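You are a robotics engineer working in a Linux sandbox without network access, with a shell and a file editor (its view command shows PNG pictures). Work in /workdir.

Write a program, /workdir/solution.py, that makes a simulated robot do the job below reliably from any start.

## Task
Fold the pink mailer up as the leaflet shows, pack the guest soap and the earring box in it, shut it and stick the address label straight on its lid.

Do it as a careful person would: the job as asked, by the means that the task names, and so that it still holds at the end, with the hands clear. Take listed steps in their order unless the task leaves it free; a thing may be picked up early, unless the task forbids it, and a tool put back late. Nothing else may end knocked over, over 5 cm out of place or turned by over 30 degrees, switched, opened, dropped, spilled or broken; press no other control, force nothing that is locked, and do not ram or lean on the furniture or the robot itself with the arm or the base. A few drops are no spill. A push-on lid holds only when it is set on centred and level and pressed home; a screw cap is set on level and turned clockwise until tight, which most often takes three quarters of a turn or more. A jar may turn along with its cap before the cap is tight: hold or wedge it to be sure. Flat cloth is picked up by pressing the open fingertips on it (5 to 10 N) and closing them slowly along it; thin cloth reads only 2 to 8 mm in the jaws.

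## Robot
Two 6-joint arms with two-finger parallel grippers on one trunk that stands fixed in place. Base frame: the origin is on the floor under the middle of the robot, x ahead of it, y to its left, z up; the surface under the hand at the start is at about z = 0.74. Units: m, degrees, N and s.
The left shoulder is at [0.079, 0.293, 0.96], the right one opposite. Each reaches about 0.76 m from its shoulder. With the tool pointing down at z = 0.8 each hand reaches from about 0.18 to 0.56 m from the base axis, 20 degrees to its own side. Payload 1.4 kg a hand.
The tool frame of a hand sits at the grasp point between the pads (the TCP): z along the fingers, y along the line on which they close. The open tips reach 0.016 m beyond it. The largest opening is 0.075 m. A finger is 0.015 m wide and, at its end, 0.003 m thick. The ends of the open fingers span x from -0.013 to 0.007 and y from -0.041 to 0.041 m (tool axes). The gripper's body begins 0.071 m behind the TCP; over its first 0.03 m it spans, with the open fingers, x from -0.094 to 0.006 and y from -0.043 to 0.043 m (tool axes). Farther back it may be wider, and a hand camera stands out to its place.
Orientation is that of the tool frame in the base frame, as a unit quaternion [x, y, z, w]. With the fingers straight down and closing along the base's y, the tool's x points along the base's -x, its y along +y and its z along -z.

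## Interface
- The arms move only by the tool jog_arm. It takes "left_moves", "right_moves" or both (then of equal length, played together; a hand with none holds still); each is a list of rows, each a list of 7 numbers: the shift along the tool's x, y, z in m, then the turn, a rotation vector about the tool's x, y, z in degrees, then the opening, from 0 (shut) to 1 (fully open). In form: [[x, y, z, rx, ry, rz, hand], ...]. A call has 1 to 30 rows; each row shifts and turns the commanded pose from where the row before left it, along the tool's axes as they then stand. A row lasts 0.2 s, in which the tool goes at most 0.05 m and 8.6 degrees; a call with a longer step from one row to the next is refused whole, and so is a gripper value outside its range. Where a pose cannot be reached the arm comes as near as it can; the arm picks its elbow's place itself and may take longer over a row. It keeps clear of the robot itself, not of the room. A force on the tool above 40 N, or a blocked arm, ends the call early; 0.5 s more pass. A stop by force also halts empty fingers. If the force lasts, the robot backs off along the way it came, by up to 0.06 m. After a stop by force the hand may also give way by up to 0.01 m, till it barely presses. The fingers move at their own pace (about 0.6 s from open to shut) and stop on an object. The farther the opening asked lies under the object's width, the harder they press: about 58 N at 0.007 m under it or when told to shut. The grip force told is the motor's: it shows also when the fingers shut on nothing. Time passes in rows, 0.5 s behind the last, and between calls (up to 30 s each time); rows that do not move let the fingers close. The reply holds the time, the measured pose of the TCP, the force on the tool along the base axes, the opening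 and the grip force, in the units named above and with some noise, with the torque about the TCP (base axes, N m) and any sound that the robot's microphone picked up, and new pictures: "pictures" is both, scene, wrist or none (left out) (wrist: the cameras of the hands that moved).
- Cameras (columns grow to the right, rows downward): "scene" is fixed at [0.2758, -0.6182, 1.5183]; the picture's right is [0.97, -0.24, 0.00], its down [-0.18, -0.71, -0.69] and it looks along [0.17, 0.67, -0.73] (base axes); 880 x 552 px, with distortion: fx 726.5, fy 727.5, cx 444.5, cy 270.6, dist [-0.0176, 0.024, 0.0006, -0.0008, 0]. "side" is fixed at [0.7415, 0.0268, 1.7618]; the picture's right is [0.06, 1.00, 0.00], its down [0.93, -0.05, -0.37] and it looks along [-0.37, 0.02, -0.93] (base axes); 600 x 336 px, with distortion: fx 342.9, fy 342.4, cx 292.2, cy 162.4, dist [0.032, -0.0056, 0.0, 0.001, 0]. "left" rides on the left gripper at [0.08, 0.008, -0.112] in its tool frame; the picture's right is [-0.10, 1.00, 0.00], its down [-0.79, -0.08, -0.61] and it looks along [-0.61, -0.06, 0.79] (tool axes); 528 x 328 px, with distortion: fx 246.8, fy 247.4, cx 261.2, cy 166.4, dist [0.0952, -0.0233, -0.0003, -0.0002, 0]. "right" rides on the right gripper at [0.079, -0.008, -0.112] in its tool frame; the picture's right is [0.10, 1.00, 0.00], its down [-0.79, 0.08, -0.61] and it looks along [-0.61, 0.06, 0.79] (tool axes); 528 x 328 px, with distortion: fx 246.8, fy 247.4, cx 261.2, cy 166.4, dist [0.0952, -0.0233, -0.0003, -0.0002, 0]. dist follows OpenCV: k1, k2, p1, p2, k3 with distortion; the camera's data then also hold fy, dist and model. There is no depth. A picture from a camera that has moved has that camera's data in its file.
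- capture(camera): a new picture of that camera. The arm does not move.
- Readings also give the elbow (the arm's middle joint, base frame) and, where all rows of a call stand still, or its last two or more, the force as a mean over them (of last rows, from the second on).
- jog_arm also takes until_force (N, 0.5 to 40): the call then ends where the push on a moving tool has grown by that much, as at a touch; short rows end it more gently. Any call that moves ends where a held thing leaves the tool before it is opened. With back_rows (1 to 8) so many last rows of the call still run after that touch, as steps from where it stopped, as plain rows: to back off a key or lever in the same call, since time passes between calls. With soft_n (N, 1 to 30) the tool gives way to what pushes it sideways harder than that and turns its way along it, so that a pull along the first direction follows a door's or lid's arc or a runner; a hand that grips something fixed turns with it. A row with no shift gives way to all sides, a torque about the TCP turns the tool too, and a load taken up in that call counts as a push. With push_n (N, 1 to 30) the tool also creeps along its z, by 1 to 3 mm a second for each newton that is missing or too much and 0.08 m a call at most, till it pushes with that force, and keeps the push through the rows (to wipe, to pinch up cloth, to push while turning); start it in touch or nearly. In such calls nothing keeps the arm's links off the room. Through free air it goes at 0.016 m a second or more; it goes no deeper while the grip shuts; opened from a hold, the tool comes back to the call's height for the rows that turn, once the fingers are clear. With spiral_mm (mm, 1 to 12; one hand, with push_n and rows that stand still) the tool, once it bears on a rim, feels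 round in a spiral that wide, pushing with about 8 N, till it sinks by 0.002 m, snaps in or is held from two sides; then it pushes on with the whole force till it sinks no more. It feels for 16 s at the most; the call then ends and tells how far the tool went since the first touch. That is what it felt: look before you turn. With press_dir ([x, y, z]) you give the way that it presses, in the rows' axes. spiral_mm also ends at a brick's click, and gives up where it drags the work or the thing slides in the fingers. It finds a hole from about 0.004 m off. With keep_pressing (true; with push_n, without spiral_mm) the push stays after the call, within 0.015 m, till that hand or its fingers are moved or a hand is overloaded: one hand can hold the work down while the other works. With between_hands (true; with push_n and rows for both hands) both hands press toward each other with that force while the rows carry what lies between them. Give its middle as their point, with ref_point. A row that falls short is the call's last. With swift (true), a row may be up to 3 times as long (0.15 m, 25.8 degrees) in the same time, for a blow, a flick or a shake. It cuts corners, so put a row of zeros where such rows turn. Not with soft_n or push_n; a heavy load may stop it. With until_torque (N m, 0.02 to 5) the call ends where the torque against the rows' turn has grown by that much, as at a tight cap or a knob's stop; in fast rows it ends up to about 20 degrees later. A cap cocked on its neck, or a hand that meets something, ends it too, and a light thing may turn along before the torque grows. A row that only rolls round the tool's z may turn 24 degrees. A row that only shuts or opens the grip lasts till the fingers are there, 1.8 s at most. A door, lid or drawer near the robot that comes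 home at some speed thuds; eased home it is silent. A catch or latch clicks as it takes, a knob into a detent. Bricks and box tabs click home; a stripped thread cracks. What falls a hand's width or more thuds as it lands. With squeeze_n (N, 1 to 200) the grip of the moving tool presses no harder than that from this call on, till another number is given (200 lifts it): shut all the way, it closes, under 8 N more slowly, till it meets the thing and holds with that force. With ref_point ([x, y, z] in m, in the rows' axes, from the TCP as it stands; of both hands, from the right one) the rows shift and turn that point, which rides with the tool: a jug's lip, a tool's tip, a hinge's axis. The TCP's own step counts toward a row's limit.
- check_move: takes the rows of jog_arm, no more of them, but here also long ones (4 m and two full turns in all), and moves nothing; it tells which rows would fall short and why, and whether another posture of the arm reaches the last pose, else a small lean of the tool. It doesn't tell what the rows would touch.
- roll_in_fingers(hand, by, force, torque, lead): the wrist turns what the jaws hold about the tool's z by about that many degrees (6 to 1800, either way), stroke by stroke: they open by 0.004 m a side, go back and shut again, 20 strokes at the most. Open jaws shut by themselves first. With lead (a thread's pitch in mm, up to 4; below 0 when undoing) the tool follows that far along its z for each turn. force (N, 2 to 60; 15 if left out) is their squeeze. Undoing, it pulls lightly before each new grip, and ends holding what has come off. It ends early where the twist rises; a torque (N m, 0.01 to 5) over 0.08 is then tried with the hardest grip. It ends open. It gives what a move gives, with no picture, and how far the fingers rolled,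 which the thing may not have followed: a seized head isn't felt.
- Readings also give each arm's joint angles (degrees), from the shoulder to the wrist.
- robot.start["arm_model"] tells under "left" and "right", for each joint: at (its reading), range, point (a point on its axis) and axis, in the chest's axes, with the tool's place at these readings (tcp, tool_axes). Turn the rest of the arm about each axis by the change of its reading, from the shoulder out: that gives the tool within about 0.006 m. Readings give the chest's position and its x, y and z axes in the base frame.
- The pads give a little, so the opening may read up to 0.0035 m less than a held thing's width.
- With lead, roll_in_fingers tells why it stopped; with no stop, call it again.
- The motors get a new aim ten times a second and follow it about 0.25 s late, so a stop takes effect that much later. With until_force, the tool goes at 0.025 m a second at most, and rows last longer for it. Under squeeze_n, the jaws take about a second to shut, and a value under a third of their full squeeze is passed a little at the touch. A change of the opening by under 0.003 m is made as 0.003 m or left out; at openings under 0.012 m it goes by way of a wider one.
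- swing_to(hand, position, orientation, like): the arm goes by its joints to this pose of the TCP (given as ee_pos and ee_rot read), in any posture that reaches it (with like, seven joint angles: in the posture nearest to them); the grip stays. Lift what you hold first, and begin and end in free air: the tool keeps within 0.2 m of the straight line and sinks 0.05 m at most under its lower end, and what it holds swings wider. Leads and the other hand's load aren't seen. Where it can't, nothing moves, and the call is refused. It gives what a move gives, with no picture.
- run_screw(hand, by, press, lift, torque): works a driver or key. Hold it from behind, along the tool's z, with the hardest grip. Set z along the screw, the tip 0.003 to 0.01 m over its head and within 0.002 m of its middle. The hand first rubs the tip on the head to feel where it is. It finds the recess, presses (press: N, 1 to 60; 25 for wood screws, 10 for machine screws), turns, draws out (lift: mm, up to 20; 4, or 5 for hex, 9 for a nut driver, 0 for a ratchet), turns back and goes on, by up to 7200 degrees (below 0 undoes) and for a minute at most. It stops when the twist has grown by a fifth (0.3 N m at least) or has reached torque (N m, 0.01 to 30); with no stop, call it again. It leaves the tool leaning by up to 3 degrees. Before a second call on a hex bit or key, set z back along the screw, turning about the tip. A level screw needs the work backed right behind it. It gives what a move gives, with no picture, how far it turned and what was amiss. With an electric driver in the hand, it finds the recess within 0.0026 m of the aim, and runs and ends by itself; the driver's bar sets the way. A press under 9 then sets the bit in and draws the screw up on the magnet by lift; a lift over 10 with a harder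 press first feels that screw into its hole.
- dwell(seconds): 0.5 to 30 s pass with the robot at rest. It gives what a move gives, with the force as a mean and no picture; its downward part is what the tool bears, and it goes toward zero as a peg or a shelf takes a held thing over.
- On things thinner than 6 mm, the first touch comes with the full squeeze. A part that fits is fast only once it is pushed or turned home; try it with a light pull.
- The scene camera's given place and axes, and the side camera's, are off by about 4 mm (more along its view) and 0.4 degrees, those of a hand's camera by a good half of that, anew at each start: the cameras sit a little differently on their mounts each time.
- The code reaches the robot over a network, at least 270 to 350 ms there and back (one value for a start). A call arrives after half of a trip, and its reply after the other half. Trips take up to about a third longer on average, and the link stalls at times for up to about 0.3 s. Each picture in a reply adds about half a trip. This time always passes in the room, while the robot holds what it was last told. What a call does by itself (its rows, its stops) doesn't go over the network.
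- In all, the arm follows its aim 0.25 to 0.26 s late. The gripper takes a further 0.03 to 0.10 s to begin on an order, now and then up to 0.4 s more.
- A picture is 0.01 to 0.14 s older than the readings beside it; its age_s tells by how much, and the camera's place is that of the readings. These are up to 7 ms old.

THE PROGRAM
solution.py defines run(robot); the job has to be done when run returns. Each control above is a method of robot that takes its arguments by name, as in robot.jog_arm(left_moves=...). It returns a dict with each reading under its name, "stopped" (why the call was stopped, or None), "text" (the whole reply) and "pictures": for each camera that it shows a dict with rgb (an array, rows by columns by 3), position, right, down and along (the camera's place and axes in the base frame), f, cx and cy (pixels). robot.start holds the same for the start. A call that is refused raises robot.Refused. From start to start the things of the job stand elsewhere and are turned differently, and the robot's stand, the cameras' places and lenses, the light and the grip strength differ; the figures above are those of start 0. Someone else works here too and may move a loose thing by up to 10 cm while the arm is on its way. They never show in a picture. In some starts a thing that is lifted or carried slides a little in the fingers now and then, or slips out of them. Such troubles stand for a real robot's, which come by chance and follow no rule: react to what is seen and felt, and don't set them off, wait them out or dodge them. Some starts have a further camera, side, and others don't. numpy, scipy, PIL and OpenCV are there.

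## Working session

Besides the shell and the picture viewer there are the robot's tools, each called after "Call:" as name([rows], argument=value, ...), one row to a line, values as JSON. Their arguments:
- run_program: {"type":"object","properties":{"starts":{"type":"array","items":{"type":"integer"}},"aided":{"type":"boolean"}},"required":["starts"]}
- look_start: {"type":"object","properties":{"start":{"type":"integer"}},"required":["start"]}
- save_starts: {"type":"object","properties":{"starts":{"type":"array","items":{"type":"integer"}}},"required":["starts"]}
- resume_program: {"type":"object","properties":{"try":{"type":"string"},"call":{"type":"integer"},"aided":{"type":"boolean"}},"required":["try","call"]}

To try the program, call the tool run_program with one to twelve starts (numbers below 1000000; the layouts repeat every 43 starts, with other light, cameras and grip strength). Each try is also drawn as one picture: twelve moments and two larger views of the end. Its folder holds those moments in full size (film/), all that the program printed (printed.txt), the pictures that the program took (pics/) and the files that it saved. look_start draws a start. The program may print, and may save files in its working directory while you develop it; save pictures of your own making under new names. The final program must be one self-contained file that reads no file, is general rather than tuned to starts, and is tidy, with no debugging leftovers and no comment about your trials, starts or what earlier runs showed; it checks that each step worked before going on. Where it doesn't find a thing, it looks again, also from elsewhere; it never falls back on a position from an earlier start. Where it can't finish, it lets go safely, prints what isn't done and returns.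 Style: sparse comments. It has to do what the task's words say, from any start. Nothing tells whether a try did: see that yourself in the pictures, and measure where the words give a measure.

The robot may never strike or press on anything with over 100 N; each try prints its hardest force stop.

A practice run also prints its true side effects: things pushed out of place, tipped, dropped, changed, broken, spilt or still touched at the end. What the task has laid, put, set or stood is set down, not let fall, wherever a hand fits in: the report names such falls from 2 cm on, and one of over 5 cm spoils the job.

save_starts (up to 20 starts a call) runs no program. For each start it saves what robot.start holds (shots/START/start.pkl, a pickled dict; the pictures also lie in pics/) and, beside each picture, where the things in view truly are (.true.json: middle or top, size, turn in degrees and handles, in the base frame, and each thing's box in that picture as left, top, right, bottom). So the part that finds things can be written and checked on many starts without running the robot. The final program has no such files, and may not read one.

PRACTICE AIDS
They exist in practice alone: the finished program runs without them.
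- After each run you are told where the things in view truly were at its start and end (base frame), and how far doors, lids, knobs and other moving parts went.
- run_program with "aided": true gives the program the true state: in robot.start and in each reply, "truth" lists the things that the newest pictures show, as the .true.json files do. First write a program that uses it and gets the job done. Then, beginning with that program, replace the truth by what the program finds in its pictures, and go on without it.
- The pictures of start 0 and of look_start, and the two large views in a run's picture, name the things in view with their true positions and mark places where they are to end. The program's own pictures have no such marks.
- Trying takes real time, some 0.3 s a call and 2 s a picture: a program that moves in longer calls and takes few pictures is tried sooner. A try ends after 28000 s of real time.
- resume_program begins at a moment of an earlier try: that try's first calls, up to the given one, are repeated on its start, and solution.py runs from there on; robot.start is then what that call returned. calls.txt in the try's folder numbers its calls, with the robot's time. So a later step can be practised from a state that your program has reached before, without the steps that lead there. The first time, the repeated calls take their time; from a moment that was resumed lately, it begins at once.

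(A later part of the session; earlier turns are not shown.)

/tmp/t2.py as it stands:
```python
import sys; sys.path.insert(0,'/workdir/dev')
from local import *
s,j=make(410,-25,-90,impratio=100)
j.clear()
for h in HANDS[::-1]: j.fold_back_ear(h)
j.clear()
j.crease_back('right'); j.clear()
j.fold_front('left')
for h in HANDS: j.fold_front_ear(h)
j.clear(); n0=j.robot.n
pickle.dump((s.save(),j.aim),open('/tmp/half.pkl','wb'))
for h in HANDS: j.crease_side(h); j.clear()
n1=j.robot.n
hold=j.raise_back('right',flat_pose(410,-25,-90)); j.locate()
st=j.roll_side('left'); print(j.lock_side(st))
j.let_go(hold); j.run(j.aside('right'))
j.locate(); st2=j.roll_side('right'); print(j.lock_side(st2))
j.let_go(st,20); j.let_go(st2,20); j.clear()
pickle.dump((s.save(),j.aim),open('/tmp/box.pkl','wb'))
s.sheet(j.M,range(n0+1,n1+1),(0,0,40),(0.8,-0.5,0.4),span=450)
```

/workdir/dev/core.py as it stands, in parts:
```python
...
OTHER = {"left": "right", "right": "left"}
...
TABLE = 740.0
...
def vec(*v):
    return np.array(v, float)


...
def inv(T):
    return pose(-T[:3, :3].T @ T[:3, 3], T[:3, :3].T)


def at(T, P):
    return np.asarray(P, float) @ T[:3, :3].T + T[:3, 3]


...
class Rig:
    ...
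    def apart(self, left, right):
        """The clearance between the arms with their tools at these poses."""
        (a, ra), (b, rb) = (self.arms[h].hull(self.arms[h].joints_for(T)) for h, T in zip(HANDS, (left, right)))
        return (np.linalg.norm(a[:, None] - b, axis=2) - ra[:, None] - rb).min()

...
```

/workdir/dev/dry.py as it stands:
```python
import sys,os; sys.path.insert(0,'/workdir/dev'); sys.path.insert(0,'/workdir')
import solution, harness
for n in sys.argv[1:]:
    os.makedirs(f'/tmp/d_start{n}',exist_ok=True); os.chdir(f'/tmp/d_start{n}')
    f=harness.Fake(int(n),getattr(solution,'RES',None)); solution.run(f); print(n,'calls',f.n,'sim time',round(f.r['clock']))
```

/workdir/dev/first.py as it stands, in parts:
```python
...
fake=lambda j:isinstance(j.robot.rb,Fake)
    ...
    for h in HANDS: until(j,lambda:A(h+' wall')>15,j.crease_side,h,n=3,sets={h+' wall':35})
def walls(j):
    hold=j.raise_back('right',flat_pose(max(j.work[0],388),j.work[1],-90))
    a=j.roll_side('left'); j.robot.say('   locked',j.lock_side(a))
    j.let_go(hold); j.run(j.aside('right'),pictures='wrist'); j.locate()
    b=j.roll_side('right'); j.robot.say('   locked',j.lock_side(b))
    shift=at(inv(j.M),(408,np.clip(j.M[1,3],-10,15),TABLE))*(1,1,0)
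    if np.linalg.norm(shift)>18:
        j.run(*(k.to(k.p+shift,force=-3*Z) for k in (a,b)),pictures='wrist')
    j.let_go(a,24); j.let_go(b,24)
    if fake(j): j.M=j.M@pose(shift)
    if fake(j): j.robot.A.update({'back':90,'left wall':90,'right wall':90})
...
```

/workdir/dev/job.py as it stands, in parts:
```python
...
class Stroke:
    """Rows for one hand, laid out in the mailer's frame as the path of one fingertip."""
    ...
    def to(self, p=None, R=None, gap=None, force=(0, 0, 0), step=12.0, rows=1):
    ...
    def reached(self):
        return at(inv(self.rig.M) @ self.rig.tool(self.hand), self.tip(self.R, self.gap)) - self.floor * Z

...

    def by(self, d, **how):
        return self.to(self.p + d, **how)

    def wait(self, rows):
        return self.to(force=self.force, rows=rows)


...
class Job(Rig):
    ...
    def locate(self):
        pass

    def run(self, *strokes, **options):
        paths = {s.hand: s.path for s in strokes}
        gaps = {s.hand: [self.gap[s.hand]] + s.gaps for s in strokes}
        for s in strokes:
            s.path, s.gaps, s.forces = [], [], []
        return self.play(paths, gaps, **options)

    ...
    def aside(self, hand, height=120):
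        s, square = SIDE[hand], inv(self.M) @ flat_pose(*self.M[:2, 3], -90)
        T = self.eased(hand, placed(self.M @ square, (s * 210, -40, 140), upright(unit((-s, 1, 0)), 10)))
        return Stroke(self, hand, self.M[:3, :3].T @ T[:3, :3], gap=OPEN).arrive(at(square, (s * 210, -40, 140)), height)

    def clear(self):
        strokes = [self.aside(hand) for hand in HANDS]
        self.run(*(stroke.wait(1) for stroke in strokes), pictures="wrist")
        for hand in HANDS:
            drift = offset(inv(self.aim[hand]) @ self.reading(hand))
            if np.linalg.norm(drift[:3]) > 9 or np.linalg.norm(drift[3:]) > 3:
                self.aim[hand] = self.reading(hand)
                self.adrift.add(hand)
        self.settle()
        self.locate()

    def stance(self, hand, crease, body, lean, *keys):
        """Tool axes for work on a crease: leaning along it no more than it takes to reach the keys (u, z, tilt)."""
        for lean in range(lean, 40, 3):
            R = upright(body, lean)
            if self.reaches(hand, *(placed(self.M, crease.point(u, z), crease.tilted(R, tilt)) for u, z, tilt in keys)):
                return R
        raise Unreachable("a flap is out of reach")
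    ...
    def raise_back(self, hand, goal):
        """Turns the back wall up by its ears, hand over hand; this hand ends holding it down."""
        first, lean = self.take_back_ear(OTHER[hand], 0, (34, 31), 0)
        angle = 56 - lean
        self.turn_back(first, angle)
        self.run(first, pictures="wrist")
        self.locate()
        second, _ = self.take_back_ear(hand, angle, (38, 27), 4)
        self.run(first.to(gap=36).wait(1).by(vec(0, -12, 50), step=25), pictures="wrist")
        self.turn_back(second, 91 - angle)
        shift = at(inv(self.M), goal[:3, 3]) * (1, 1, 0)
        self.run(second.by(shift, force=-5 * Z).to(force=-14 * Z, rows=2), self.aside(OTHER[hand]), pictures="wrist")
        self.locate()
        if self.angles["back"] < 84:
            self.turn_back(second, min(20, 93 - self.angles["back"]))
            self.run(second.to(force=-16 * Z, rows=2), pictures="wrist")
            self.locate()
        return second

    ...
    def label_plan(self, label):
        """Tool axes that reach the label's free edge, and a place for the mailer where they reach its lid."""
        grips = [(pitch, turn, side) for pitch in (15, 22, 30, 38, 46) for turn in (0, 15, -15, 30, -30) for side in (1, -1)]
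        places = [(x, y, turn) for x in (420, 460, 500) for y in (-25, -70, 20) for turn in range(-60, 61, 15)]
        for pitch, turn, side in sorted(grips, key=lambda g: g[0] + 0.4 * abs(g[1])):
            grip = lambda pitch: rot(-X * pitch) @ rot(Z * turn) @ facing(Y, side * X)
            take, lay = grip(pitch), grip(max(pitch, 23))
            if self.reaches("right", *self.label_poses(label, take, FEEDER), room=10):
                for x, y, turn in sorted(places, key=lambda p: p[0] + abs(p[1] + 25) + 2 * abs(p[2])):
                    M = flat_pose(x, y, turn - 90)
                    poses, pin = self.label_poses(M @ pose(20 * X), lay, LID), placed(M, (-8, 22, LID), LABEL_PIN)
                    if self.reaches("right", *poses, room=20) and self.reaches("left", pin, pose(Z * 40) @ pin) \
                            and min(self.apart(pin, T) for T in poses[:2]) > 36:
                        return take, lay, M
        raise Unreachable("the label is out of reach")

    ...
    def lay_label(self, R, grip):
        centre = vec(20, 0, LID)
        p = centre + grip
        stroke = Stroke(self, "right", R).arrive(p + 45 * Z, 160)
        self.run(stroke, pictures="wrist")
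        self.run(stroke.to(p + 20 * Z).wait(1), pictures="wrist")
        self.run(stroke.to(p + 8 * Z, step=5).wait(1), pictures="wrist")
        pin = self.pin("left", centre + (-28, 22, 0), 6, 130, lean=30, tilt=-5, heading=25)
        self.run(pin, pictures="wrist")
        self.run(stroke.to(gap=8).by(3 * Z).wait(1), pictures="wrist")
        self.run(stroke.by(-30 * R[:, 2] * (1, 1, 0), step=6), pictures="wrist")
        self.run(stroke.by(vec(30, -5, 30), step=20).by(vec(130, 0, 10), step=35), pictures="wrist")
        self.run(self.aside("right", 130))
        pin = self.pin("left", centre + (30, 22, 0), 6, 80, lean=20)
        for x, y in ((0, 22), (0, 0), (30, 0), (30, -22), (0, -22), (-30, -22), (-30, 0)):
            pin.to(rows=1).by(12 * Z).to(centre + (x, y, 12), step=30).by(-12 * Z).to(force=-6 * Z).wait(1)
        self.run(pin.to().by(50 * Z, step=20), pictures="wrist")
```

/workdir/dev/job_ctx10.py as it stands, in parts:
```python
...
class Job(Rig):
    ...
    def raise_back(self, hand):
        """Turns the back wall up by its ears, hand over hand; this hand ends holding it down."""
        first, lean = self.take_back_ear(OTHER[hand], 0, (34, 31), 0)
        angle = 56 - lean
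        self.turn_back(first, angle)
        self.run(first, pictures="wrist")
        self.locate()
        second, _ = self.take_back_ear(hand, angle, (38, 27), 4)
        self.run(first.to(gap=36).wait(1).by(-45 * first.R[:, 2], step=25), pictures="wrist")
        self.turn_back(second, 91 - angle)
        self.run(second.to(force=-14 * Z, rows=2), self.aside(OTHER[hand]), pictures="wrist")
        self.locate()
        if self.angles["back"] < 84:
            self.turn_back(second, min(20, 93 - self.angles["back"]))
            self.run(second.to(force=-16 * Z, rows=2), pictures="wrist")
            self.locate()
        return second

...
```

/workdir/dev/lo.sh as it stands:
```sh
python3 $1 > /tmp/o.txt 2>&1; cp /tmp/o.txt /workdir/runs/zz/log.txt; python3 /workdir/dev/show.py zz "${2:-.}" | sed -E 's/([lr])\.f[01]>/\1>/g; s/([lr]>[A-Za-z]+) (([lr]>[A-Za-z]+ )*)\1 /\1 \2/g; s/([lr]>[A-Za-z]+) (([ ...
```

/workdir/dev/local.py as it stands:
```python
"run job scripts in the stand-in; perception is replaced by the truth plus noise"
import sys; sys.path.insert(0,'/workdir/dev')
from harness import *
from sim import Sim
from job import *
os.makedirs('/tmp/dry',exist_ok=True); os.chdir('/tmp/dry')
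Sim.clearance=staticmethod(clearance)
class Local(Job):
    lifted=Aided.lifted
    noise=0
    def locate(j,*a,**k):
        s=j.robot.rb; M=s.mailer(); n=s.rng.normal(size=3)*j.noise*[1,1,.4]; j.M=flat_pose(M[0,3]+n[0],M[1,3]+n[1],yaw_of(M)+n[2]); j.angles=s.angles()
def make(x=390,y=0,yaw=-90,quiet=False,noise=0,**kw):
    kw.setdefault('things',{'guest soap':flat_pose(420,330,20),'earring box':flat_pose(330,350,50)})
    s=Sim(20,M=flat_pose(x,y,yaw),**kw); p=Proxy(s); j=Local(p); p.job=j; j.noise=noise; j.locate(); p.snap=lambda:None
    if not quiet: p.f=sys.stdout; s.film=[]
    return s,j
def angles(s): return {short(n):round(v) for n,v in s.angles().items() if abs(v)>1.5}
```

```bash
cd /workdir; python3 - <<'E'
s=open('dev/job.py').read()
s=s.replace('''        shift = at(inv(self.M), goal[:3, 3]) * (1, 1, 0)
        self.run(second.by(shift, force=-5 * Z).to(force=-14 * Z, rows=2), self.aside(OTHER[hand]), pictures="wrist")
''','''        self.run(second.to(force=-14 * Z, rows=2), self.aside(OTHER[hand]), pictures="wrist")
''')
s=s.replace('''            self.locate()
        return second
''','''            self.locate()
        shift = at(inv(self.M), goal[:3, 3]) * (1, 1, 0)
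        if np.linalg.norm(shift) > 18:
            self.run(second.rebase().by(shift, force=-7 * Z, step=8).wait(1))
        self.run(second.rebase().to(force=-16 * Z, rows=2).wait(1), pictures="wrist")
        self.locate()
        return second
''')
s=s.replace('''    def by(self, d, **how):''','''    def rebase(self):
        self.p = self.reached()
        return self

    def by(self, d, **how):''')
open('dev/job.py','w').write(s)
s=open('dev/first.py').read()
s=s.replace("j.run(*(k.to(k.p+shift,force=-3*Z) for k in (a,b)),pictures='wrist')","shift=at(inv(j.M),(408,np.clip(j.M[1,3],-10,15),TABLE))*(1,1,0); j.run(*(k.rebase().by(shift,force=-3*Z) for k in (a,b)),pictures='wrist')")
s=s.replace("def walls(j):\n","def walls(j):\n    if fake(j): Stroke.rebase=lambda s:s\n")
open('dev/first.py','w').write(s)
s=open('dev/job.py').read()
s=s.replace("for turn in range(-60, 61, 15)]","for turn in range(-60, 76, 15)]").replace("for T in poses[:2]) > 36:","for T in poses[:2]) > 30:")
s=s.replace('''        self.run(self.aside("right", 130))
        pin = self.pin("left", centre + (30''','''        self.run(self.aside("right", 130), pin.to(rows=1).by(vec(-20, 0, 25)))
        pin = self.pin("left", centre + (30''')
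open('dev/job.py','w').write(s)
E
export OMP_NUM_THREADS=1; sh dev/lo.sh /tmp/t2.py | tail -n 22 | head -14;  for n in 20 1 ; do python3 dev/dry.py $n | grep -vE "\((2[3-9]|3.), '[a-z]*', 'BASE" | sed 's/clearance//' | tr '\n' ';' | cut -c1-400; echo; grep -E 'TROUBLE|END|plan' /tmp/d_start$n/log.txt | cut -c1-200; tail -n 5 /tmp/d_start$n/log.txt | cut -c1-100; done
```

```text
49 173s raise_back:354 l[-86 42 101] F[0 0 0] w36 M(-1,-9,0,t3)  l>LBE r>RBE B=31
50 178s raise_back:356 l[-193 -81 140] F[0 0 0] w75 r[89 26 42] F[0 -2 10] w2 M(2,-21,3)  r>RBE NEAR (28, 'right', 'BASE', 20) B=67 RBE=92
51 181s raise_back:360 r[85 21 40] F[1 -1 13] w2 M(-4,-11,1,t1)  r>RBE r>RFE NEAR (5, 'right', 'BASE', 5) B=83
52 185s raise_back:364 r[90 111 39] F[0 -2 7] w2 M(-1,79,-0)  r>RBE r>RFE NEAR (12, 'right', 'BASE', 0) RBE=90
53 187s raise_back:365 r[90 110 38] F[-1 1 14] w2 M(-1,79,-0)  r>RBE r>RFE 
54 190s roll_side:375 l[-199 -9 43] F[0 0 0] w-2 M(0,-0,0)  r>RBE r>RFE 
55 194s roll_side:379 l[-79 -6 55] F[-1 1 1] w66 M(0,-0,0)  l>LI r>RBE r>RFE LI=25 LT=60 LW=86
56 198s roll_side:382 l[-78 -5 20] F[0 1 3] w35 M(0,-0,0)  l>LW l>LI r>RBE r>RFE LI=73 LT=79 LW=88
57 200s roll_side:383 l[-90 -6 18] F[1 0 2] w8 M(0,-1,0) !! heard: click  l>LW l>LI r>RBE r>RFE LI=91 LT=90 LW=90
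58 202s lock_side:397 l[-90 -6 17] F[1 -1 9] w8 M(0,-1,0)  l>LW l>LI r>RBE r>RFE 
True
59 205s let_go:402 r[91 84 99] F[0 -3 -3] w30 M(6,17,5,t4)  l>LW l>LI l>LT r>RBE r>RFE r>RWg r>back r>lid B=81 F=83
60 208s M(4,6,1,t1)  l>LW l>LI r>RWg r>lid 
61 212s roll_side:375 r[200 -9 42] F[0 0 0] w-2 M(-0,-1,-0,t1)  l>LW l>LI 
call 146  (13, 'j4', 'body', 3);20 calls 148 sim time 456;

TROUBLE carry a pose is out of reach
   plan [ 0.   9.7 -2.6] [-10.   0.   0.] [420. -25.] -45
161 453s lay_label:583 l[ -4.8  -0.3 115.8] F[ 0 -1  0] w50.0 
162 454s lay_label:583 l[ -4.8  -0.3 115.8] F[ 0 -1  0] w50.0 
163 456s clear:188 l[-171.6  120.2  140.9] F[ 0 -1  0] w50.0 r[ 120.2 -171.6  140.9] F[ 0 -1 -1] w50
164 456s attempt:10 
wall 5
call 145  (-5, 'finger', 'body', 8);call 146  (8, 'finger', 'j4', 0);call 147  (11, 'finger', 'j4', 0);call 148  (8, 'tip', 'body', 0);call 150  (28, 'upper', 'fore', 4);call 151  (15, 'upper', 'j4', 2);1 calls 155 sim time 475;

   plan [ 2.6  9.  -3.6] [ 9.7 -2.4  1. ] [420. -25.] -105
168 466s lay_label:583 l[55.2 -0.3 77.8] F[-1  0  0] w50.0 
169 472s lay_label:583 l[ -4.8  -0.3 115.8] F[-1  0  0] w50.0 
170 475s clear:188 l[-189.9  -88.5  140.9] F[-1  0  0] w50.0 r[208.8  18.3 140.9] F[0 0 0] w50.0 
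171 475s attempt:10 
wall 5
```

```bash
cd /workdir; python3 - <<'E'
s=open('dev/job.py').read()
s=s.replace('''force=-7 * Z, step=8).wait(1))
        self.run(second.rebase().to(force=-16 * Z, rows=2).wait(1), pictures="wrist")
        self.locate()
''','''force=-7 * Z, step=8).wait(1), pictures="wrist")
            self.locate()
        self.run(second.rebase().to(force=-16 * Z, rows=2).wait(1), pictures="wrist")
        self.locate()
''')
open('dev/job.py','w').write(s)
E
export OMP_NUM_THREADS=1; sh dev/lo.sh /tmp/t2.py | tail -n 12 | cut -c1-150; cat solution.py
```

```text
True
59 204s let_go:403 r[89 16 113] F[0 0 0] w30 M(0,-0,0)  l>LW l>LI r>RBE r>RFE F=82
60 208s M(0,-0,0)  l>LW l>LI 
61 212s roll_side:376 r[200 -9 42] F[0 0 0] w-2 M(-0,-0,0)  l>LW l>LI 
62 216s roll_side:380 r[77 -8 55] F[1 0 1] w66 M(-0,-0,-0)  l>LW l>LI r>RI RI=25 RT=56 RW=89
63 220s roll_side:383 r[78 -6 19] F[1 0 3] w35 M(-0,-0,0)  l>LW l>LI r>RI r>RW RI=68 RT=84
64 222s roll_side:384 r[90 -6 17] F[0 0 1] w8 M(-0,-0,-0) !! heard: click  l>LW l>LI r>RI r>RW RI=91 RT=90
65 224s lock_side:398 r[90 -6 16] F[-1 0 9] w8 M(-0,-0,-0)  l>LW l>LI r>RI r>RW 
True
66 226s let_go:403 l[-98 -21 91] F[0 0 0] w20 M(-2,-1,0)  l>LW l>LI r>RI r>RW 
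67 228s let_go:403 r[98 -22 90] F[0 0 0] w20 M(6,0,-0)  r>RI r>RW 
68 232s clear:188 l[-198 -69 140] F[0 0 0] w75 M(6,0,-0) 
import sys; sys.path.insert(0,'/workdir/dev')
from first import *
RES=None
class J(Aided,Job): pass
V={20:(410,-10),18:(400,0),4:(420,20),13:(400,20),6:(420,0),1:(358,50),25:(358,20),0:(380,30),21:(430,-25),36:(430,0)}
def script(j):
    j.find_blank(); j.calibrate(); j.lock(); j.locate(); shut=False; j.work=V[startno()]
    try:
        attempt(j,j.bring,flat_pose(*V[startno()],-90)); creases(j)
        attempt(j,walls,j); A=j.angles
        if min(A['left wall'],A['right wall'])>80:
            attempt(j,pack,j)
            if attempt(j,j.fold_lid_flaps) or fake(j):
                if fake(j): j.angles.update(tuck=85)
                attempt(j,j.shut_lid,'left'); shut=j.angles['lid']>70 or fake(j)
    except Trouble as e: j.robot.say('END',e)
    attempt(j,label,j,shut)
def run(robot): runjob(robot,J,script,RES)
```

Call:
run_program(starts=[20,18,4,13,6,1,25,0,21,36], aided=true)

```text
start 20: the program ran to its end; ended at 223 s after 75 calls; force stops 0; side effects: none; picture: runs/043_start20/film.png
truly, at the start (base frame, m): pink mailer middle [0.438, 0.045, 0.741], turned -86.0 degrees; guest soap middle [0.679, 0.22, 0.749], turned 51.0 degrees; pink mailer inside top [0.442, 0.046, 0.743], turned -86.0 degrees; earring box middle [0.375, 0.306, 0.749], turned -77.0 degrees; address label middle [0.61, -0.24, 0.815], turned -64.0 degrees; pink mailer right front ear middle [0.365, -0.073, 0.741], turned to -0.0 degrees (shut 90.0, open 0.0); pink mailer front wall middle [0.356, 0.04, 0.741], turned to 0.0 degrees (shut 90.0, open 0.0); pink mailer left front ear middle [0.349, 0.152, 0.741], turned to -0.0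 degrees (shut 90.0, open 0.0); pink mailer left inner wall middle [0.424, 0.236, 0.741], turned to -0.0 degrees (shut 90.0, open 0.0); pink mailer left wall top middle [0.426, 0.203, 0.741], turned to -0.0 degrees (shut 90.0, open 0.0); pink mailer left outer wall middle [0.429, 0.169, 0.741], turned to -0.0 degrees (shut 90.0, open 0.0); pink mailer right outer wall middle [0.446, -0.078, 0.741], turned to -0.0 degrees (shut 90.0, open 0.0); pink mailer right wall top middle [0.449, -0.112, 0.741], turned to -0.0 degrees (shut 90.0, open 0.0); pink mailer right inner wall middle [0.451, -0.145, 0.741], turned to -0.0 degrees (shut 90.0, open 0.0); pink mailer left back ear middle [0.51, 0.163, 0.741], turned to 0.0 degrees (shut 90.0, open 0.0); pink mailer right back ear middle [0.526, -0.061, 0.741], turned to 0.0 degrees (shut 90.0, open 0.0)
truly, at the end (base frame, m): pink mailer middle [0.449, 0.003, 0.76], turned -100.0 degrees; guest soap middle [0.679, 0.22, 0.749], turned 51.0 degrees; pink mailer inside top [0.453, 0.002, 0.76], turned -100.0 degrees; earring box middle [0.375, 0.306, 0.749], turned -77.0 degrees; address label middle [0.428, -0.232, 0.845], turned 54.0 degrees; pink mailer right inner wall middle [0.416, -0.185, 0.761], turned to -0.0 degrees (shut 90.0, open 0.0); pink mailer right wall top middle [0.422, -0.153, 0.761], turned to -0.0 degrees (shut 90.0, open 0.0); pink mailer right front ear middle [0.412, -0.082, 0.804], turned to 89.8 degrees (shut 90.0, open 0.0); pink mailer left front ear middle [0.443, 0.094, 0.804], turned to 91.6 degrees (shut 90.0, open 0.0); pink mailer left inner wall middle [0.481, 0.191, 0.76], turned to -0.0 degrees (shut 90.0, open 0.0); pink mailer left wall top middle [0.476, 0.158, 0.76], turned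 to -0.0 degrees (shut 90.0, open 0.0); pink mailer right outer wall middle [0.427, -0.12, 0.76], turned to 0.3 degrees (shut 90.0, open 0.0); pink mailer left outer wall middle [0.47, 0.125, 0.76], turned to 0.1 degrees (shut 90.0, open 0.0); pink mailer right back ear middle [0.509, -0.099, 0.764], turned to 90.1 degrees (shut 90.0, open 0.0); pink mailer front wall middle [0.405, 0.01, 0.809], turned to 76.9 degrees (shut 90.0, open 0.0); pink mailer left back ear middle [0.54, 0.077, 0.764], turned to 93.0 degrees (shut 90.0, open 0.0)
truly, parts that move: pink mailer right front ear turns from 90 (shut) to 0 (open) degrees: -0 at the start, -37.8 to 172 on the way, 89.8 at the end; pink mailer front wall turns from 90 (shut) to 0 (open) degrees: 0 at the start, 0 to 150.4 on the way, 76.9 at the end; pink mailer left front ear turns from 90 (shut) to 0 (open) degrees: -0 at the start, -37.8 to 172 on the way, 91.6 at the end; pink mailer left inner wall turns from 90 (shut) to 0 (open) degrees: -0 at the start, -0 to -0 on the way, -0 at the end; pink mailer left wall top turns from 90 (shut) to 0 (open) degrees: -0 at the start, -0 to -0 on the way, -0 at the end; pink mailer left outer wall turns from 90 (shut) to 0 (open) degrees: -0 at the start, -0 to 2.1 on the way, 0.1 at the end; pink mailer right outer wall turns from 90 (shut) to 0 (open) degrees: -0 at the start, -0 to 2.4 on the way, 0.3 at the end; pink mailer right wall top turns from 90 (shut) to 0 (open) degrees: -0 at the start, -0 to 0.1 on the way, -0 at the end

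start 18: the program ran to its end; ended at 213 s after 73 calls; force stops 0; side effects: order label is still touched; picture: runs/043_start18/film.png
truly, at the start (base frame, m): pink mailer middle [0.361, -0.016, 0.741], turned -96.0 degrees; guest soap middle [0.591, 0.206, 0.749], turned 6.0 degrees; pink mailer inside top [0.365, -0.017, 0.743], turned -96.0 degrees; earring box middle [0.331, 0.255, 0.749], turned -107.0 degrees; address label middle [0.414, -0.447, 0.815], turned -123.0 degrees; pink mailer right outer wall middle [0.348, -0.14, 0.741], turned to -0.0 degrees (shut 90.0, open 0.0); pink mailer left front ear middle [0.293, 0.104, 0.741], turned to -0.0 degrees (shut 90.0, open 0.0); pink mailer right front ear middle [0.269, -0.12, 0.741], turned to -0.0 degrees (shut 90.0, open 0.0); pink mailer right wall top middle [0.344, -0.173, 0.741], turned to -0.0 degrees (shut 90.0, open 0.0); pink mailer left outer wall middle [0.374, 0.107, 0.741], turned to -0.0 degrees (shut 90.0, open 0.0); pink mailer right inner wall middle [0.341, -0.206, 0.741], turned to -0.0 degrees (shut 90.0, open 0.0); pink mailer left wall top middle [0.378, 0.141, 0.741], turned to -0.0 degrees (shut 90.0, open 0.0); pink mailer front wall middle [0.28, -0.008, 0.741], turned to 0.0 degrees (shut 90.0, open 0.0); pink mailer left inner wall middle [0.381, 0.174, 0.741], turned to -0.0 degrees (shut 90.0, open 0.0); pink mailer right back ear middle [0.429, -0.137, 0.741], turned to 0.0 degrees (shut 90.0, open 0.0); pink mailer left back ear middle [0.453, 0.087, 0.741], turned to 0.0 degrees (shut 90.0, open 0.0)
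truly, at the end (base frame, m): pink mailer middle [0.422, 0.003, 0.762], turned -101.0 degrees; guest soap middle [0.591, 0.206, 0.749], turned 6.0 degrees; pink mailer inside top [0.426, 0.002, 0.762], turned -101.0 degrees; earring box middle [0.329, 0.256, 0.749], turned -110.0 degrees; address label middle [0.351, -0.198, 0.852], turned -139.0 degrees; pink mailer right inner wall middle [0.385, -0.184, 0.764], turned to -0.0 degrees (shut 90.0, open 0.0); pink mailer left inner wall middle [0.477, 0.17, 0.812], turned to 1.1 degrees (shut 90.0, open 0.0); pink mailer right wall top middle [0.391, -0.152, 0.763], turned to 0.0 degrees (shut 90.0, open 0.0); pink mailer left wall top middle [0.464, 0.145, 0.794], turned to 1.0 degrees (shut 90.0, open 0.0); pink mailer left front ear middle [0.419, 0.094, 0.807], turned to 92.6 degrees (shut 90.0, open 0.0); pink mailer right front ear middle [0.385, -0.08, 0.808], turned to 92.6 degrees (shut 90.0, open 0.0); pink mailer right outer wall middle [0.398, -0.119, 0.763], turned to 0.6 degrees (shut 90.0, open 0.0); pink mailer left outer wall middle [0.451, 0.119, 0.777], turned to 33.0 degrees (shut 90.0, open 0.0); pink mailer right back ear middle [0.479, -0.1, 0.764], turned to 90.8 degrees (shut 90.0, open 0.0); pink mailer front wall middle [0.381, 0.011, 0.813], turned to 76.6 degrees (shut 90.0, open 0.0); pink mailer left back ear middle [0.514, 0.076, 0.764], turned to 91.8 degrees (shut 90.0, open 0.0)
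truly, parts that move: pink mailer right outer wall turns from 90 (shut) to 0 (open) degrees: -0 at the start, -0 to 1.5 on the way, 0.6 at the end; pink mailer left front ear turns from 90 (shut) to 0 (open) degrees: -0 at the start, -27.9 to 172 on the way, 92.6 at the end; pink mailer right front ear turns from 90 (shut) to 0 (open) degrees: -0 at the start, -27.9 to 172 on the way, 92.6 at the end; pink mailer right wall top turns from 90 (shut) to 0 (open) degrees: -0 at the start, -0 to -0 on the way, 0 at the end; pink mailer left outer wall turns from 90 (shut) to 0 (open) degrees: -0 at the start, -0 to 72.5 on the way, 33 at the end; pink mailer right inner wall turns from 90 (shut) to 0 (open) degrees: -0 at the start, -0 to -0 on the way, -0 at the end; pink mailer left wall top turns from 90 (shut) to 0 (open) degrees: -0 at the start, -0 to 7.6 on the way, 1 at the end; pink mailer front wall turns from 90 (shut) to 0 (open) degrees: 0 at the start, 0 to 147.5 on the way, 76.6 at the end

start 4: the program ran to its end; ended at 345 s after 110 calls; force stops 0; side effects: order label is still touched; order label does not stay where it was left; picture: runs/043_start4/film.png
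truly, at the start (base frame, m): pink mailer middle [0.468, 0.057, 0.741], turned -105.0 degrees; guest soap middle [0.55, 0.389, 0.749], turned 145.0 degrees; pink mailer inside top [0.472, 0.056, 0.743], turned -105.0 degrees; earring box middle [0.404, 0.296, 0.749], turned -113.0 degrees; address label middle [0.543, -0.255, 0.815], turned -104.0 degrees; pink mailer left front ear middle [0.418, 0.186, 0.741], turned to -0.0 degrees (shut 90.0, open 0.0); pink mailer right front ear middle [0.362, -0.031, 0.741], turned to -0.0 degrees (shut 90.0, open 0.0); pink mailer front wall middle [0.389, 0.078, 0.741], turned to 0.0 degrees (shut 90.0, open 0.0); pink mailer left outer wall middle [0.499, 0.177, 0.741], turned to -0.0 degrees (shut 90.0, open 0.0); pink mailer left wall top middle [0.508, 0.21, 0.741], turned to -0.0 degrees (shut 90.0, open 0.0); pink mailer left inner wall middle [0.516, 0.242, 0.741], turned to -0.0 degrees (shut 90.0, open 0.0); pink mailer right inner wall middle [0.42, -0.127, 0.741], turned to -0.0 degrees (shut 90.0, open 0.0); pink mailer right wall top middle [0.429, -0.095, 0.741], turned to -0.0 degrees (shut 90.0, open 0.0); pink mailer right outer wall middle [0.437, -0.063, 0.741], turned to -0.0 degrees (shut 90.0, open 0.0); pink mailer left back ear middle [0.574, 0.146, 0.741], turned to 0.0 degrees (shut 90.0, open 0.0); pink mailer right back ear middle [0.518, -0.072, 0.741], turned to 0.0 degrees (shut 90.0, open 0.0)
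truly, at the end (base frame, m): pink mailer middle [0.385, -0.017, 0.775], turned -91.0 degrees; guest soap middle [0.55, 0.389, 0.749], turned 145.0 degrees; pink mailer inside top [0.389, -0.017, 0.774], turned -91.0 degrees; earring box middle [0.403, 0.291, 0.749], turned -111.0 degrees; address label middle [0.312, -0.212, 0.853], turned -134.0 degrees; pink mailer right wall top middle [0.415, -0.152, 0.812], turned to 43.1 degrees (shut 90.0, open 0.0); pink mailer left wall top middle [0.419, 0.116, 0.813], turned to 35.2 degrees (shut 90.0, open 0.0); pink mailer left front ear middle [0.382, 0.074, 0.822], turned to 88.2 degrees (shut 90.0, open 0.0); pink mailer right front ear middle [0.38, -0.106, 0.822], turned to 91.1 degrees (shut 90.0, open 0.0); pink mailer right inner wall middle [0.426, -0.125, 0.823], turned to 65.3 degrees (shut 90.0, open 0.0); pink mailer left inner wall middle [0.429, 0.089, 0.825], turned to 70.3 degrees (shut 90.0, open 0.0); pink mailer left outer wall middle [0.401, 0.096, 0.793], turned to 49.5 degrees (shut 90.0, open 0.0); pink mailer right outer wall middle [0.398, -0.131, 0.792], turned to 47.2 degrees (shut 90.0, open 0.0); pink mailer right back ear middle [0.451, -0.109, 0.764], turned to 85.1 degrees (shut 90.0, open 0.0); pink mailer left back ear middle [0.453, 0.073, 0.764], turned to 88.3 degrees (shut 90.0, open 0.0); pink mailer front wall middle [0.362, -0.017, 0.835], turned to 81.0 degrees (shut 90.0, open 0.0)
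truly, parts that move: pink mailer left front ear turns from 90 (shut) to 0 (open) degrees: -0 at the start, -46 to 172 on the way, 88.2 at the end; pink mailer right front ear turns from 90 (shut) to 0 (open) degrees: -0 at the start, -46 to 172 on the way, 91.1 at the end; pink mailer front wall turns from 90 (shut) to 0 (open) degrees: 0 at the start, 0 to 152.7 on the way, 81 at the end; pink mailer left outer wall turns from 90 (shut) to 0 (open) degrees: -0 at the start, -0 to 90.8 on the way, 49.5 at the end; pink mailer left wall top turns from 90 (shut) to 0 (open) degrees: -0 at the start, -0 to 62.3 on the way, 35.2 at the end; pink mailer left inner wall turns from 90 (shut) to 0 (open) degrees: -0 at the start, -0 to 119.9 on the way, 70.3 at the end; pink mailer right inner wall turns from 90 (shut) to 0 (open) degrees: -0 at the start, -0.6 to 111.8 on the way, 65.3 at the end; pink mailer right wall top turns from 90 (shut) to 0 (open) degrees: -0 at the start, -0.3 to 76.3 on the way, 43.1 at the end

start 13: the program ran to its end; ended at 200 s after 67 calls; force stops 0; side effects: order label is still touched; picture: runs/043_start13/film.png
truly, at the start (base frame, m): pink mailer middle [0.351, 0.052, 0.741], turned -112.0 degrees; guest soap middle [0.466, 0.409, 0.749], turned 110.0 degrees; pink mailer inside top [0.354, 0.051, 0.743], turned -112.0 degrees; earring box middle [0.607, 0.202, 0.749], turned 167.0 degrees; address label middle [0.523, -0.252, 0.815], turned -118.0 degrees; pink mailer left front ear middle [0.317, 0.186, 0.741], turned to -0.0 degrees (shut 90.0, open 0.0); pink mailer left outer wall middle [0.396, 0.167, 0.741], turned to -0.0 degrees (shut 90.0, open 0.0); pink mailer left wall top middle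 [0.409, 0.199, 0.741], turned to -0.0 degrees (shut 90.0, open 0.0); pink mailer left inner wall middle [0.421, 0.23, 0.741], turned to -0.0 degrees (shut 90.0, open 0.0); pink mailer front wall middle [0.275, 0.082, 0.741], turned to 0.0 degrees (shut 90.0, open 0.0); pink mailer left back ear middle [0.467, 0.127, 0.741], turned to 0.0 degrees (shut 90.0, open 0.0); pink mailer right front ear middle [0.234, -0.023, 0.741], turned to -0.0 degrees (shut 90.0, open 0.0); pink mailer right outer wall middle [0.305, -0.063, 0.741], turned to -0.0 degrees (shut 90.0, open 0.0); pink mailer right wall top middle [0.292, -0.095, 0.741], turned to -0.0 degrees (shut 90.0, open 0.0); pink mailer right inner wall middle [0.28, -0.125, 0.741], turned to -0.0 degrees (shut 90.0, open 0.0); pink mailer back wall middle [0.427, 0.022, 0.741], turned to -0.0 degrees (shut 90.0, open 0.0)
truly, at the end (base frame, m): pink mailer middle [0.425, 0.03, 0.759], turned -106.0 degrees; guest soap middle [0.466, 0.409, 0.749], turned 110.0 degrees; pink mailer inside top [0.429, 0.029, 0.759], turned -106.0 degrees; earring box middle [0.607, 0.202, 0.749], turned 167.0 degrees; address label middle [0.414, -0.199, 0.839], turned 41.0 degrees; pink mailer left front ear middle [0.383, 0.159, 0.787], turned to 0.2 degrees (shut 90.0, open 0.0); pink mailer right inner wall middle [0.372, -0.153, 0.76], turned to -0.0 degrees (shut 90.0, open 0.0); pink mailer right wall top middle [0.381, -0.122, 0.76], turned to -0.1 degrees (shut 90.0, open 0.0); pink mailer right outer wall middle [0.391, -0.089, 0.759], turned to 0.5 degrees (shut 90.0, open 0.0); pink mailer left inner wall middle [0.478, 0.213, 0.76], turned to 0.0 degrees (shut 90.0, open 0.0); pink mailer left wall top middle [0.469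, 0.182, 0.76], turned to 0.0 degrees (shut 90.0, open 0.0); pink mailer right front ear middle [0.321, -0.057, 0.787], turned to 0.0 degrees (shut 90.0, open 0.0); pink mailer left outer wall middle [0.459, 0.149, 0.759], turned to 0.4 degrees (shut 90.0, open 0.0); pink mailer right back ear middle [0.475, -0.078, 0.764], turned to 89.1 degrees (shut 90.0, open 0.0); pink mailer front wall middle [0.351, 0.051, 0.787], turned to 1.0 degrees (shut 90.0, open 0.0); pink mailer right lid wing middle [0.549, -0.114, 0.742], turned to 0.0 degrees (shut 90.0, open 0.0)
truly, parts that move: pink mailer left front ear turns from 90 (shut) to 0 (open) degrees: -0 at the start, -0 to 0.2 on the way, 0.2 at the end; pink mailer left outer wall turns from 90 (shut) to 0 (open) degrees: -0 at the start, -0 to 2.4 on the way, 0.4 at the end; pink mailer left wall top turns from 90 (shut) to 0 (open) degrees: -0 at the start, -0 to -0 on the way, 0 at the end; pink mailer left inner wall turns from 90 (shut) to 0 (open) degrees: -0 at the start, -0 to -0 on the way, 0 at the end; pink mailer front wall turns from 90 (shut) to 0 (open) degrees: 0 at the start, 0 to 2.4 on the way, 1 at the end; pink mailer left back ear turns from 90 (shut) to 0 (open) degrees: 0 at the start, 0 to 172 on the way, 92.2 at the end; pink mailer right front ear turns from 90 (shut) to 0 (open) degrees: -0 at the start, -0 to -0 on the way, 0 at the end; pink mailer right outer wall turns from 90 (shut) to 0 (open) degrees: -0 at the start, -0 to 2.7 on the way, 0.5 at the end

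start 6: the program ran to its end; ended at 266 s after 88 calls; force stops 3, the hardest at 55 N; side effects: none; picture: runs/043_start6/film.png
truly, at the start (base frame, m): pink mailer middle [0.46, 0.02, 0.741], turned -66.0 degrees; guest soap middle [0.545, 0.398, 0.749], turned 137.0 degrees; pink mailer inside top [0.464, 0.021, 0.743], turned -66.0 degrees; earring box middle [0.434, 0.327, 0.749], turned -9.0 degrees; address label middle [0.409, -0.36, 0.815], turned -68.0 degrees; pink mailer right front ear middle [0.432, -0.116, 0.741], turned to -0.0 degrees (shut 90.0, open 0.0); pink mailer front wall middle [0.385, -0.014, 0.741], turned to 0.0 degrees (shut 90.0, open 0.0); pink mailer left inner wall middle [0.383, 0.194, 0.741], turned to -0.0 degrees (shut 90.0, open 0.0); pink mailer right outer wall middle [0.51, -0.094, 0.741], turned to -0.0 degrees (shut 90.0, open 0.0); pink mailer left wall top middle [0.396, 0.164, 0.741], turned to -0.0 degrees (shut 90.0, open 0.0); pink mailer left front ear middle [0.341, 0.09, 0.741], turned to -0.0 degrees (shut 90.0, open 0.0); pink mailer right wall top middle [0.524, -0.125, 0.741], turned to -0.0 degrees (shut 90.0, open 0.0); pink mailer left outer wall middle [0.41, 0.133, 0.741], turned to -0.0 degrees (shut 90.0, open 0.0); pink mailer right inner wall middle [0.537, -0.155, 0.741], turned to -0.0 degrees (shut 90.0, open 0.0); label feeder middle [0.456, -0.342, 0.777], turned -68.0 degrees; pink mailer left back ear middle [0.488, 0.155, 0.741], turned to 0.0 degrees (shut 90.0, open 0.0)
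truly, at the end (base frame, m): pink mailer middle [0.439, 0.0, 0.759], turned -89.0 degrees; guest soap middle [0.545, 0.398, 0.749], turned 137.0 degrees; earring box middle [0.434, 0.327, 0.749], turned -9.0 degrees; address label middle [0.422, -0.292, 0.819], turned 21.0 degrees; pink mailer left inner wall middle [0.453, 0.175, 0.81], turned to 1.1 degrees (shut 90.0, open 0.0); pink mailer left wall top middle [0.447, 0.148, 0.792], turned to 1.0 degrees (shut 90.0, open 0.0); pink mailer right inner wall middle [0.444, -0.19, 0.761], turned to -0.0 degrees (shut 90.0, open 0.0); pink mailer right wall top middle [0.443, -0.158, 0.76], turned to 0.0 degrees (shut 90.0, open 0.0); pink mailer right front ear middle [0.419, -0.089, 0.801], turned to 93.1 degrees (shut 90.0, open 0.0); pink mailer left front ear middle [0.415, 0.09, 0.801], turned to 89.3 degrees (shut 90.0, open 0.0); pink mailer left outer wall middle [0.441, 0.119, 0.775], turned to 33.5 degrees (shut 90.0, open 0.0); pink mailer right outer wall middle [0.442, -0.124, 0.759], turned to 1.1 degrees (shut 90.0, open 0.0); label feeder middle [0.456, -0.343, 0.777], turned -68.0 degrees; pink mailer right back ear middle [0.519, -0.088, 0.764], turned to 90.6 degrees (shut 90.0, open 0.0); pink mailer left back ear middle [0.514, 0.091, 0.764], turned to 92.4 degrees (shut 90.0, open 0.0); pink mailer front wall middle [0.395, -0.001, 0.806], turned to 79.4 degrees (shut 90.0, open 0.0)
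truly, parts that move: pink mailer right front ear turns from 90 (shut) to 0 (open) degrees: -0 at the start, -48.7 to 172 on the way, 93.1 at the end; pink mailer front wall turns from 90 (shut) to 0 (open) degrees: 0 at the start, 0 to 153.6 on the way, 79.4 at the end; pink mailer left inner wall turns from 90 (shut) to 0 (open) degrees: -0 at the start, -0.7 to 6.7 on the way, 1.1 at the end; pink mailer right outer wall turns from 90 (shut) to 0 (open) degrees: -0 at the start, -0 to 2.3 on the way, 1.1 at the end; pink mailer left wall top turns from 90 (shut) to 0 (open) degrees: -0 at the start, -0.3 to 7.5 on the way, 1 at the end; pink mailer left front ear turns from 90 (shut) to 0 (open) degrees: -0 at the start, -48.7 to 172 on the way, 89.3 at the end; pink mailer right wall top turns from 90 (shut) to 0 (open) degrees: -0 at the start, -0 to -0 on the way, 0 at the end; pink mailer left outer wall turns from 90 (shut) to 0 (open) degrees: -0 at the start, -0 to 74 on the way, 33.5 at the end

start 1: the program ran to its end; ended at 318 s after 110 calls; force stops 1, the hardest at 40 N; side effects: order label is still touched; picture: runs/043_start1/film.png
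truly, at the start (base frame, m): pink mailer middle [0.285, -0.017, 0.741], turned -102.0 degrees; guest soap middle [0.574, 0.233, 0.749], turned 175.0 degrees; pink mailer inside top [0.289, -0.018, 0.743], turned -102.0 degrees; earring box middle [0.431, 0.361, 0.749], turned 165.0 degrees; address label middle [0.378, -0.335, 0.815], turned -123.0 degrees; pink mailer left inner wall middle [0.323, 0.169, 0.741], turned to -0.0 degrees (shut 90.0, open 0.0); pink mailer back wall middle [0.365, -0.034, 0.741], turned to -0.0 degrees (shut 90.0, open 0.0); pink mailer left wall top middle [0.317, 0.137, 0.741], turned to -0.0 degrees (shut 90.0, open 0.0); pink mailer right back ear middle [0.341, -0.144, 0.741], turned to 0.0 degrees (shut 90.0, open 0.0); pink mailer left outer wall middle [0.31, 0.104, 0.741], turned to -0.0 degrees (shut 90.0, open 0.0); pink mailer right outer wall middle [0.26, -0.139, 0.741], turned to -0.0 degrees (shut 90.0, open 0.0); pink mailer left back ear middle [0.386, 0.076, 0.741], turned to 0.0 degrees (shut 90.0, open 0.0); pink mailer right wall top middle [0.253, -0.172, 0.741], turned to -0.0 degrees (shut 90.0, open 0.0); pink mailer lid middle [0.444, -0.05, 0.741], turned to -0.0 degrees (shut 90.0, open 0.0); pink mailer front wall middle [0.205, -0.001, 0.741], turned to 0.0 degrees (shut 90.0, open 0.0); pink mailer right lid wing middle [0.423, -0.153, 0.741], turned to 0.0 degrees (shut 90.0, open 0.0)
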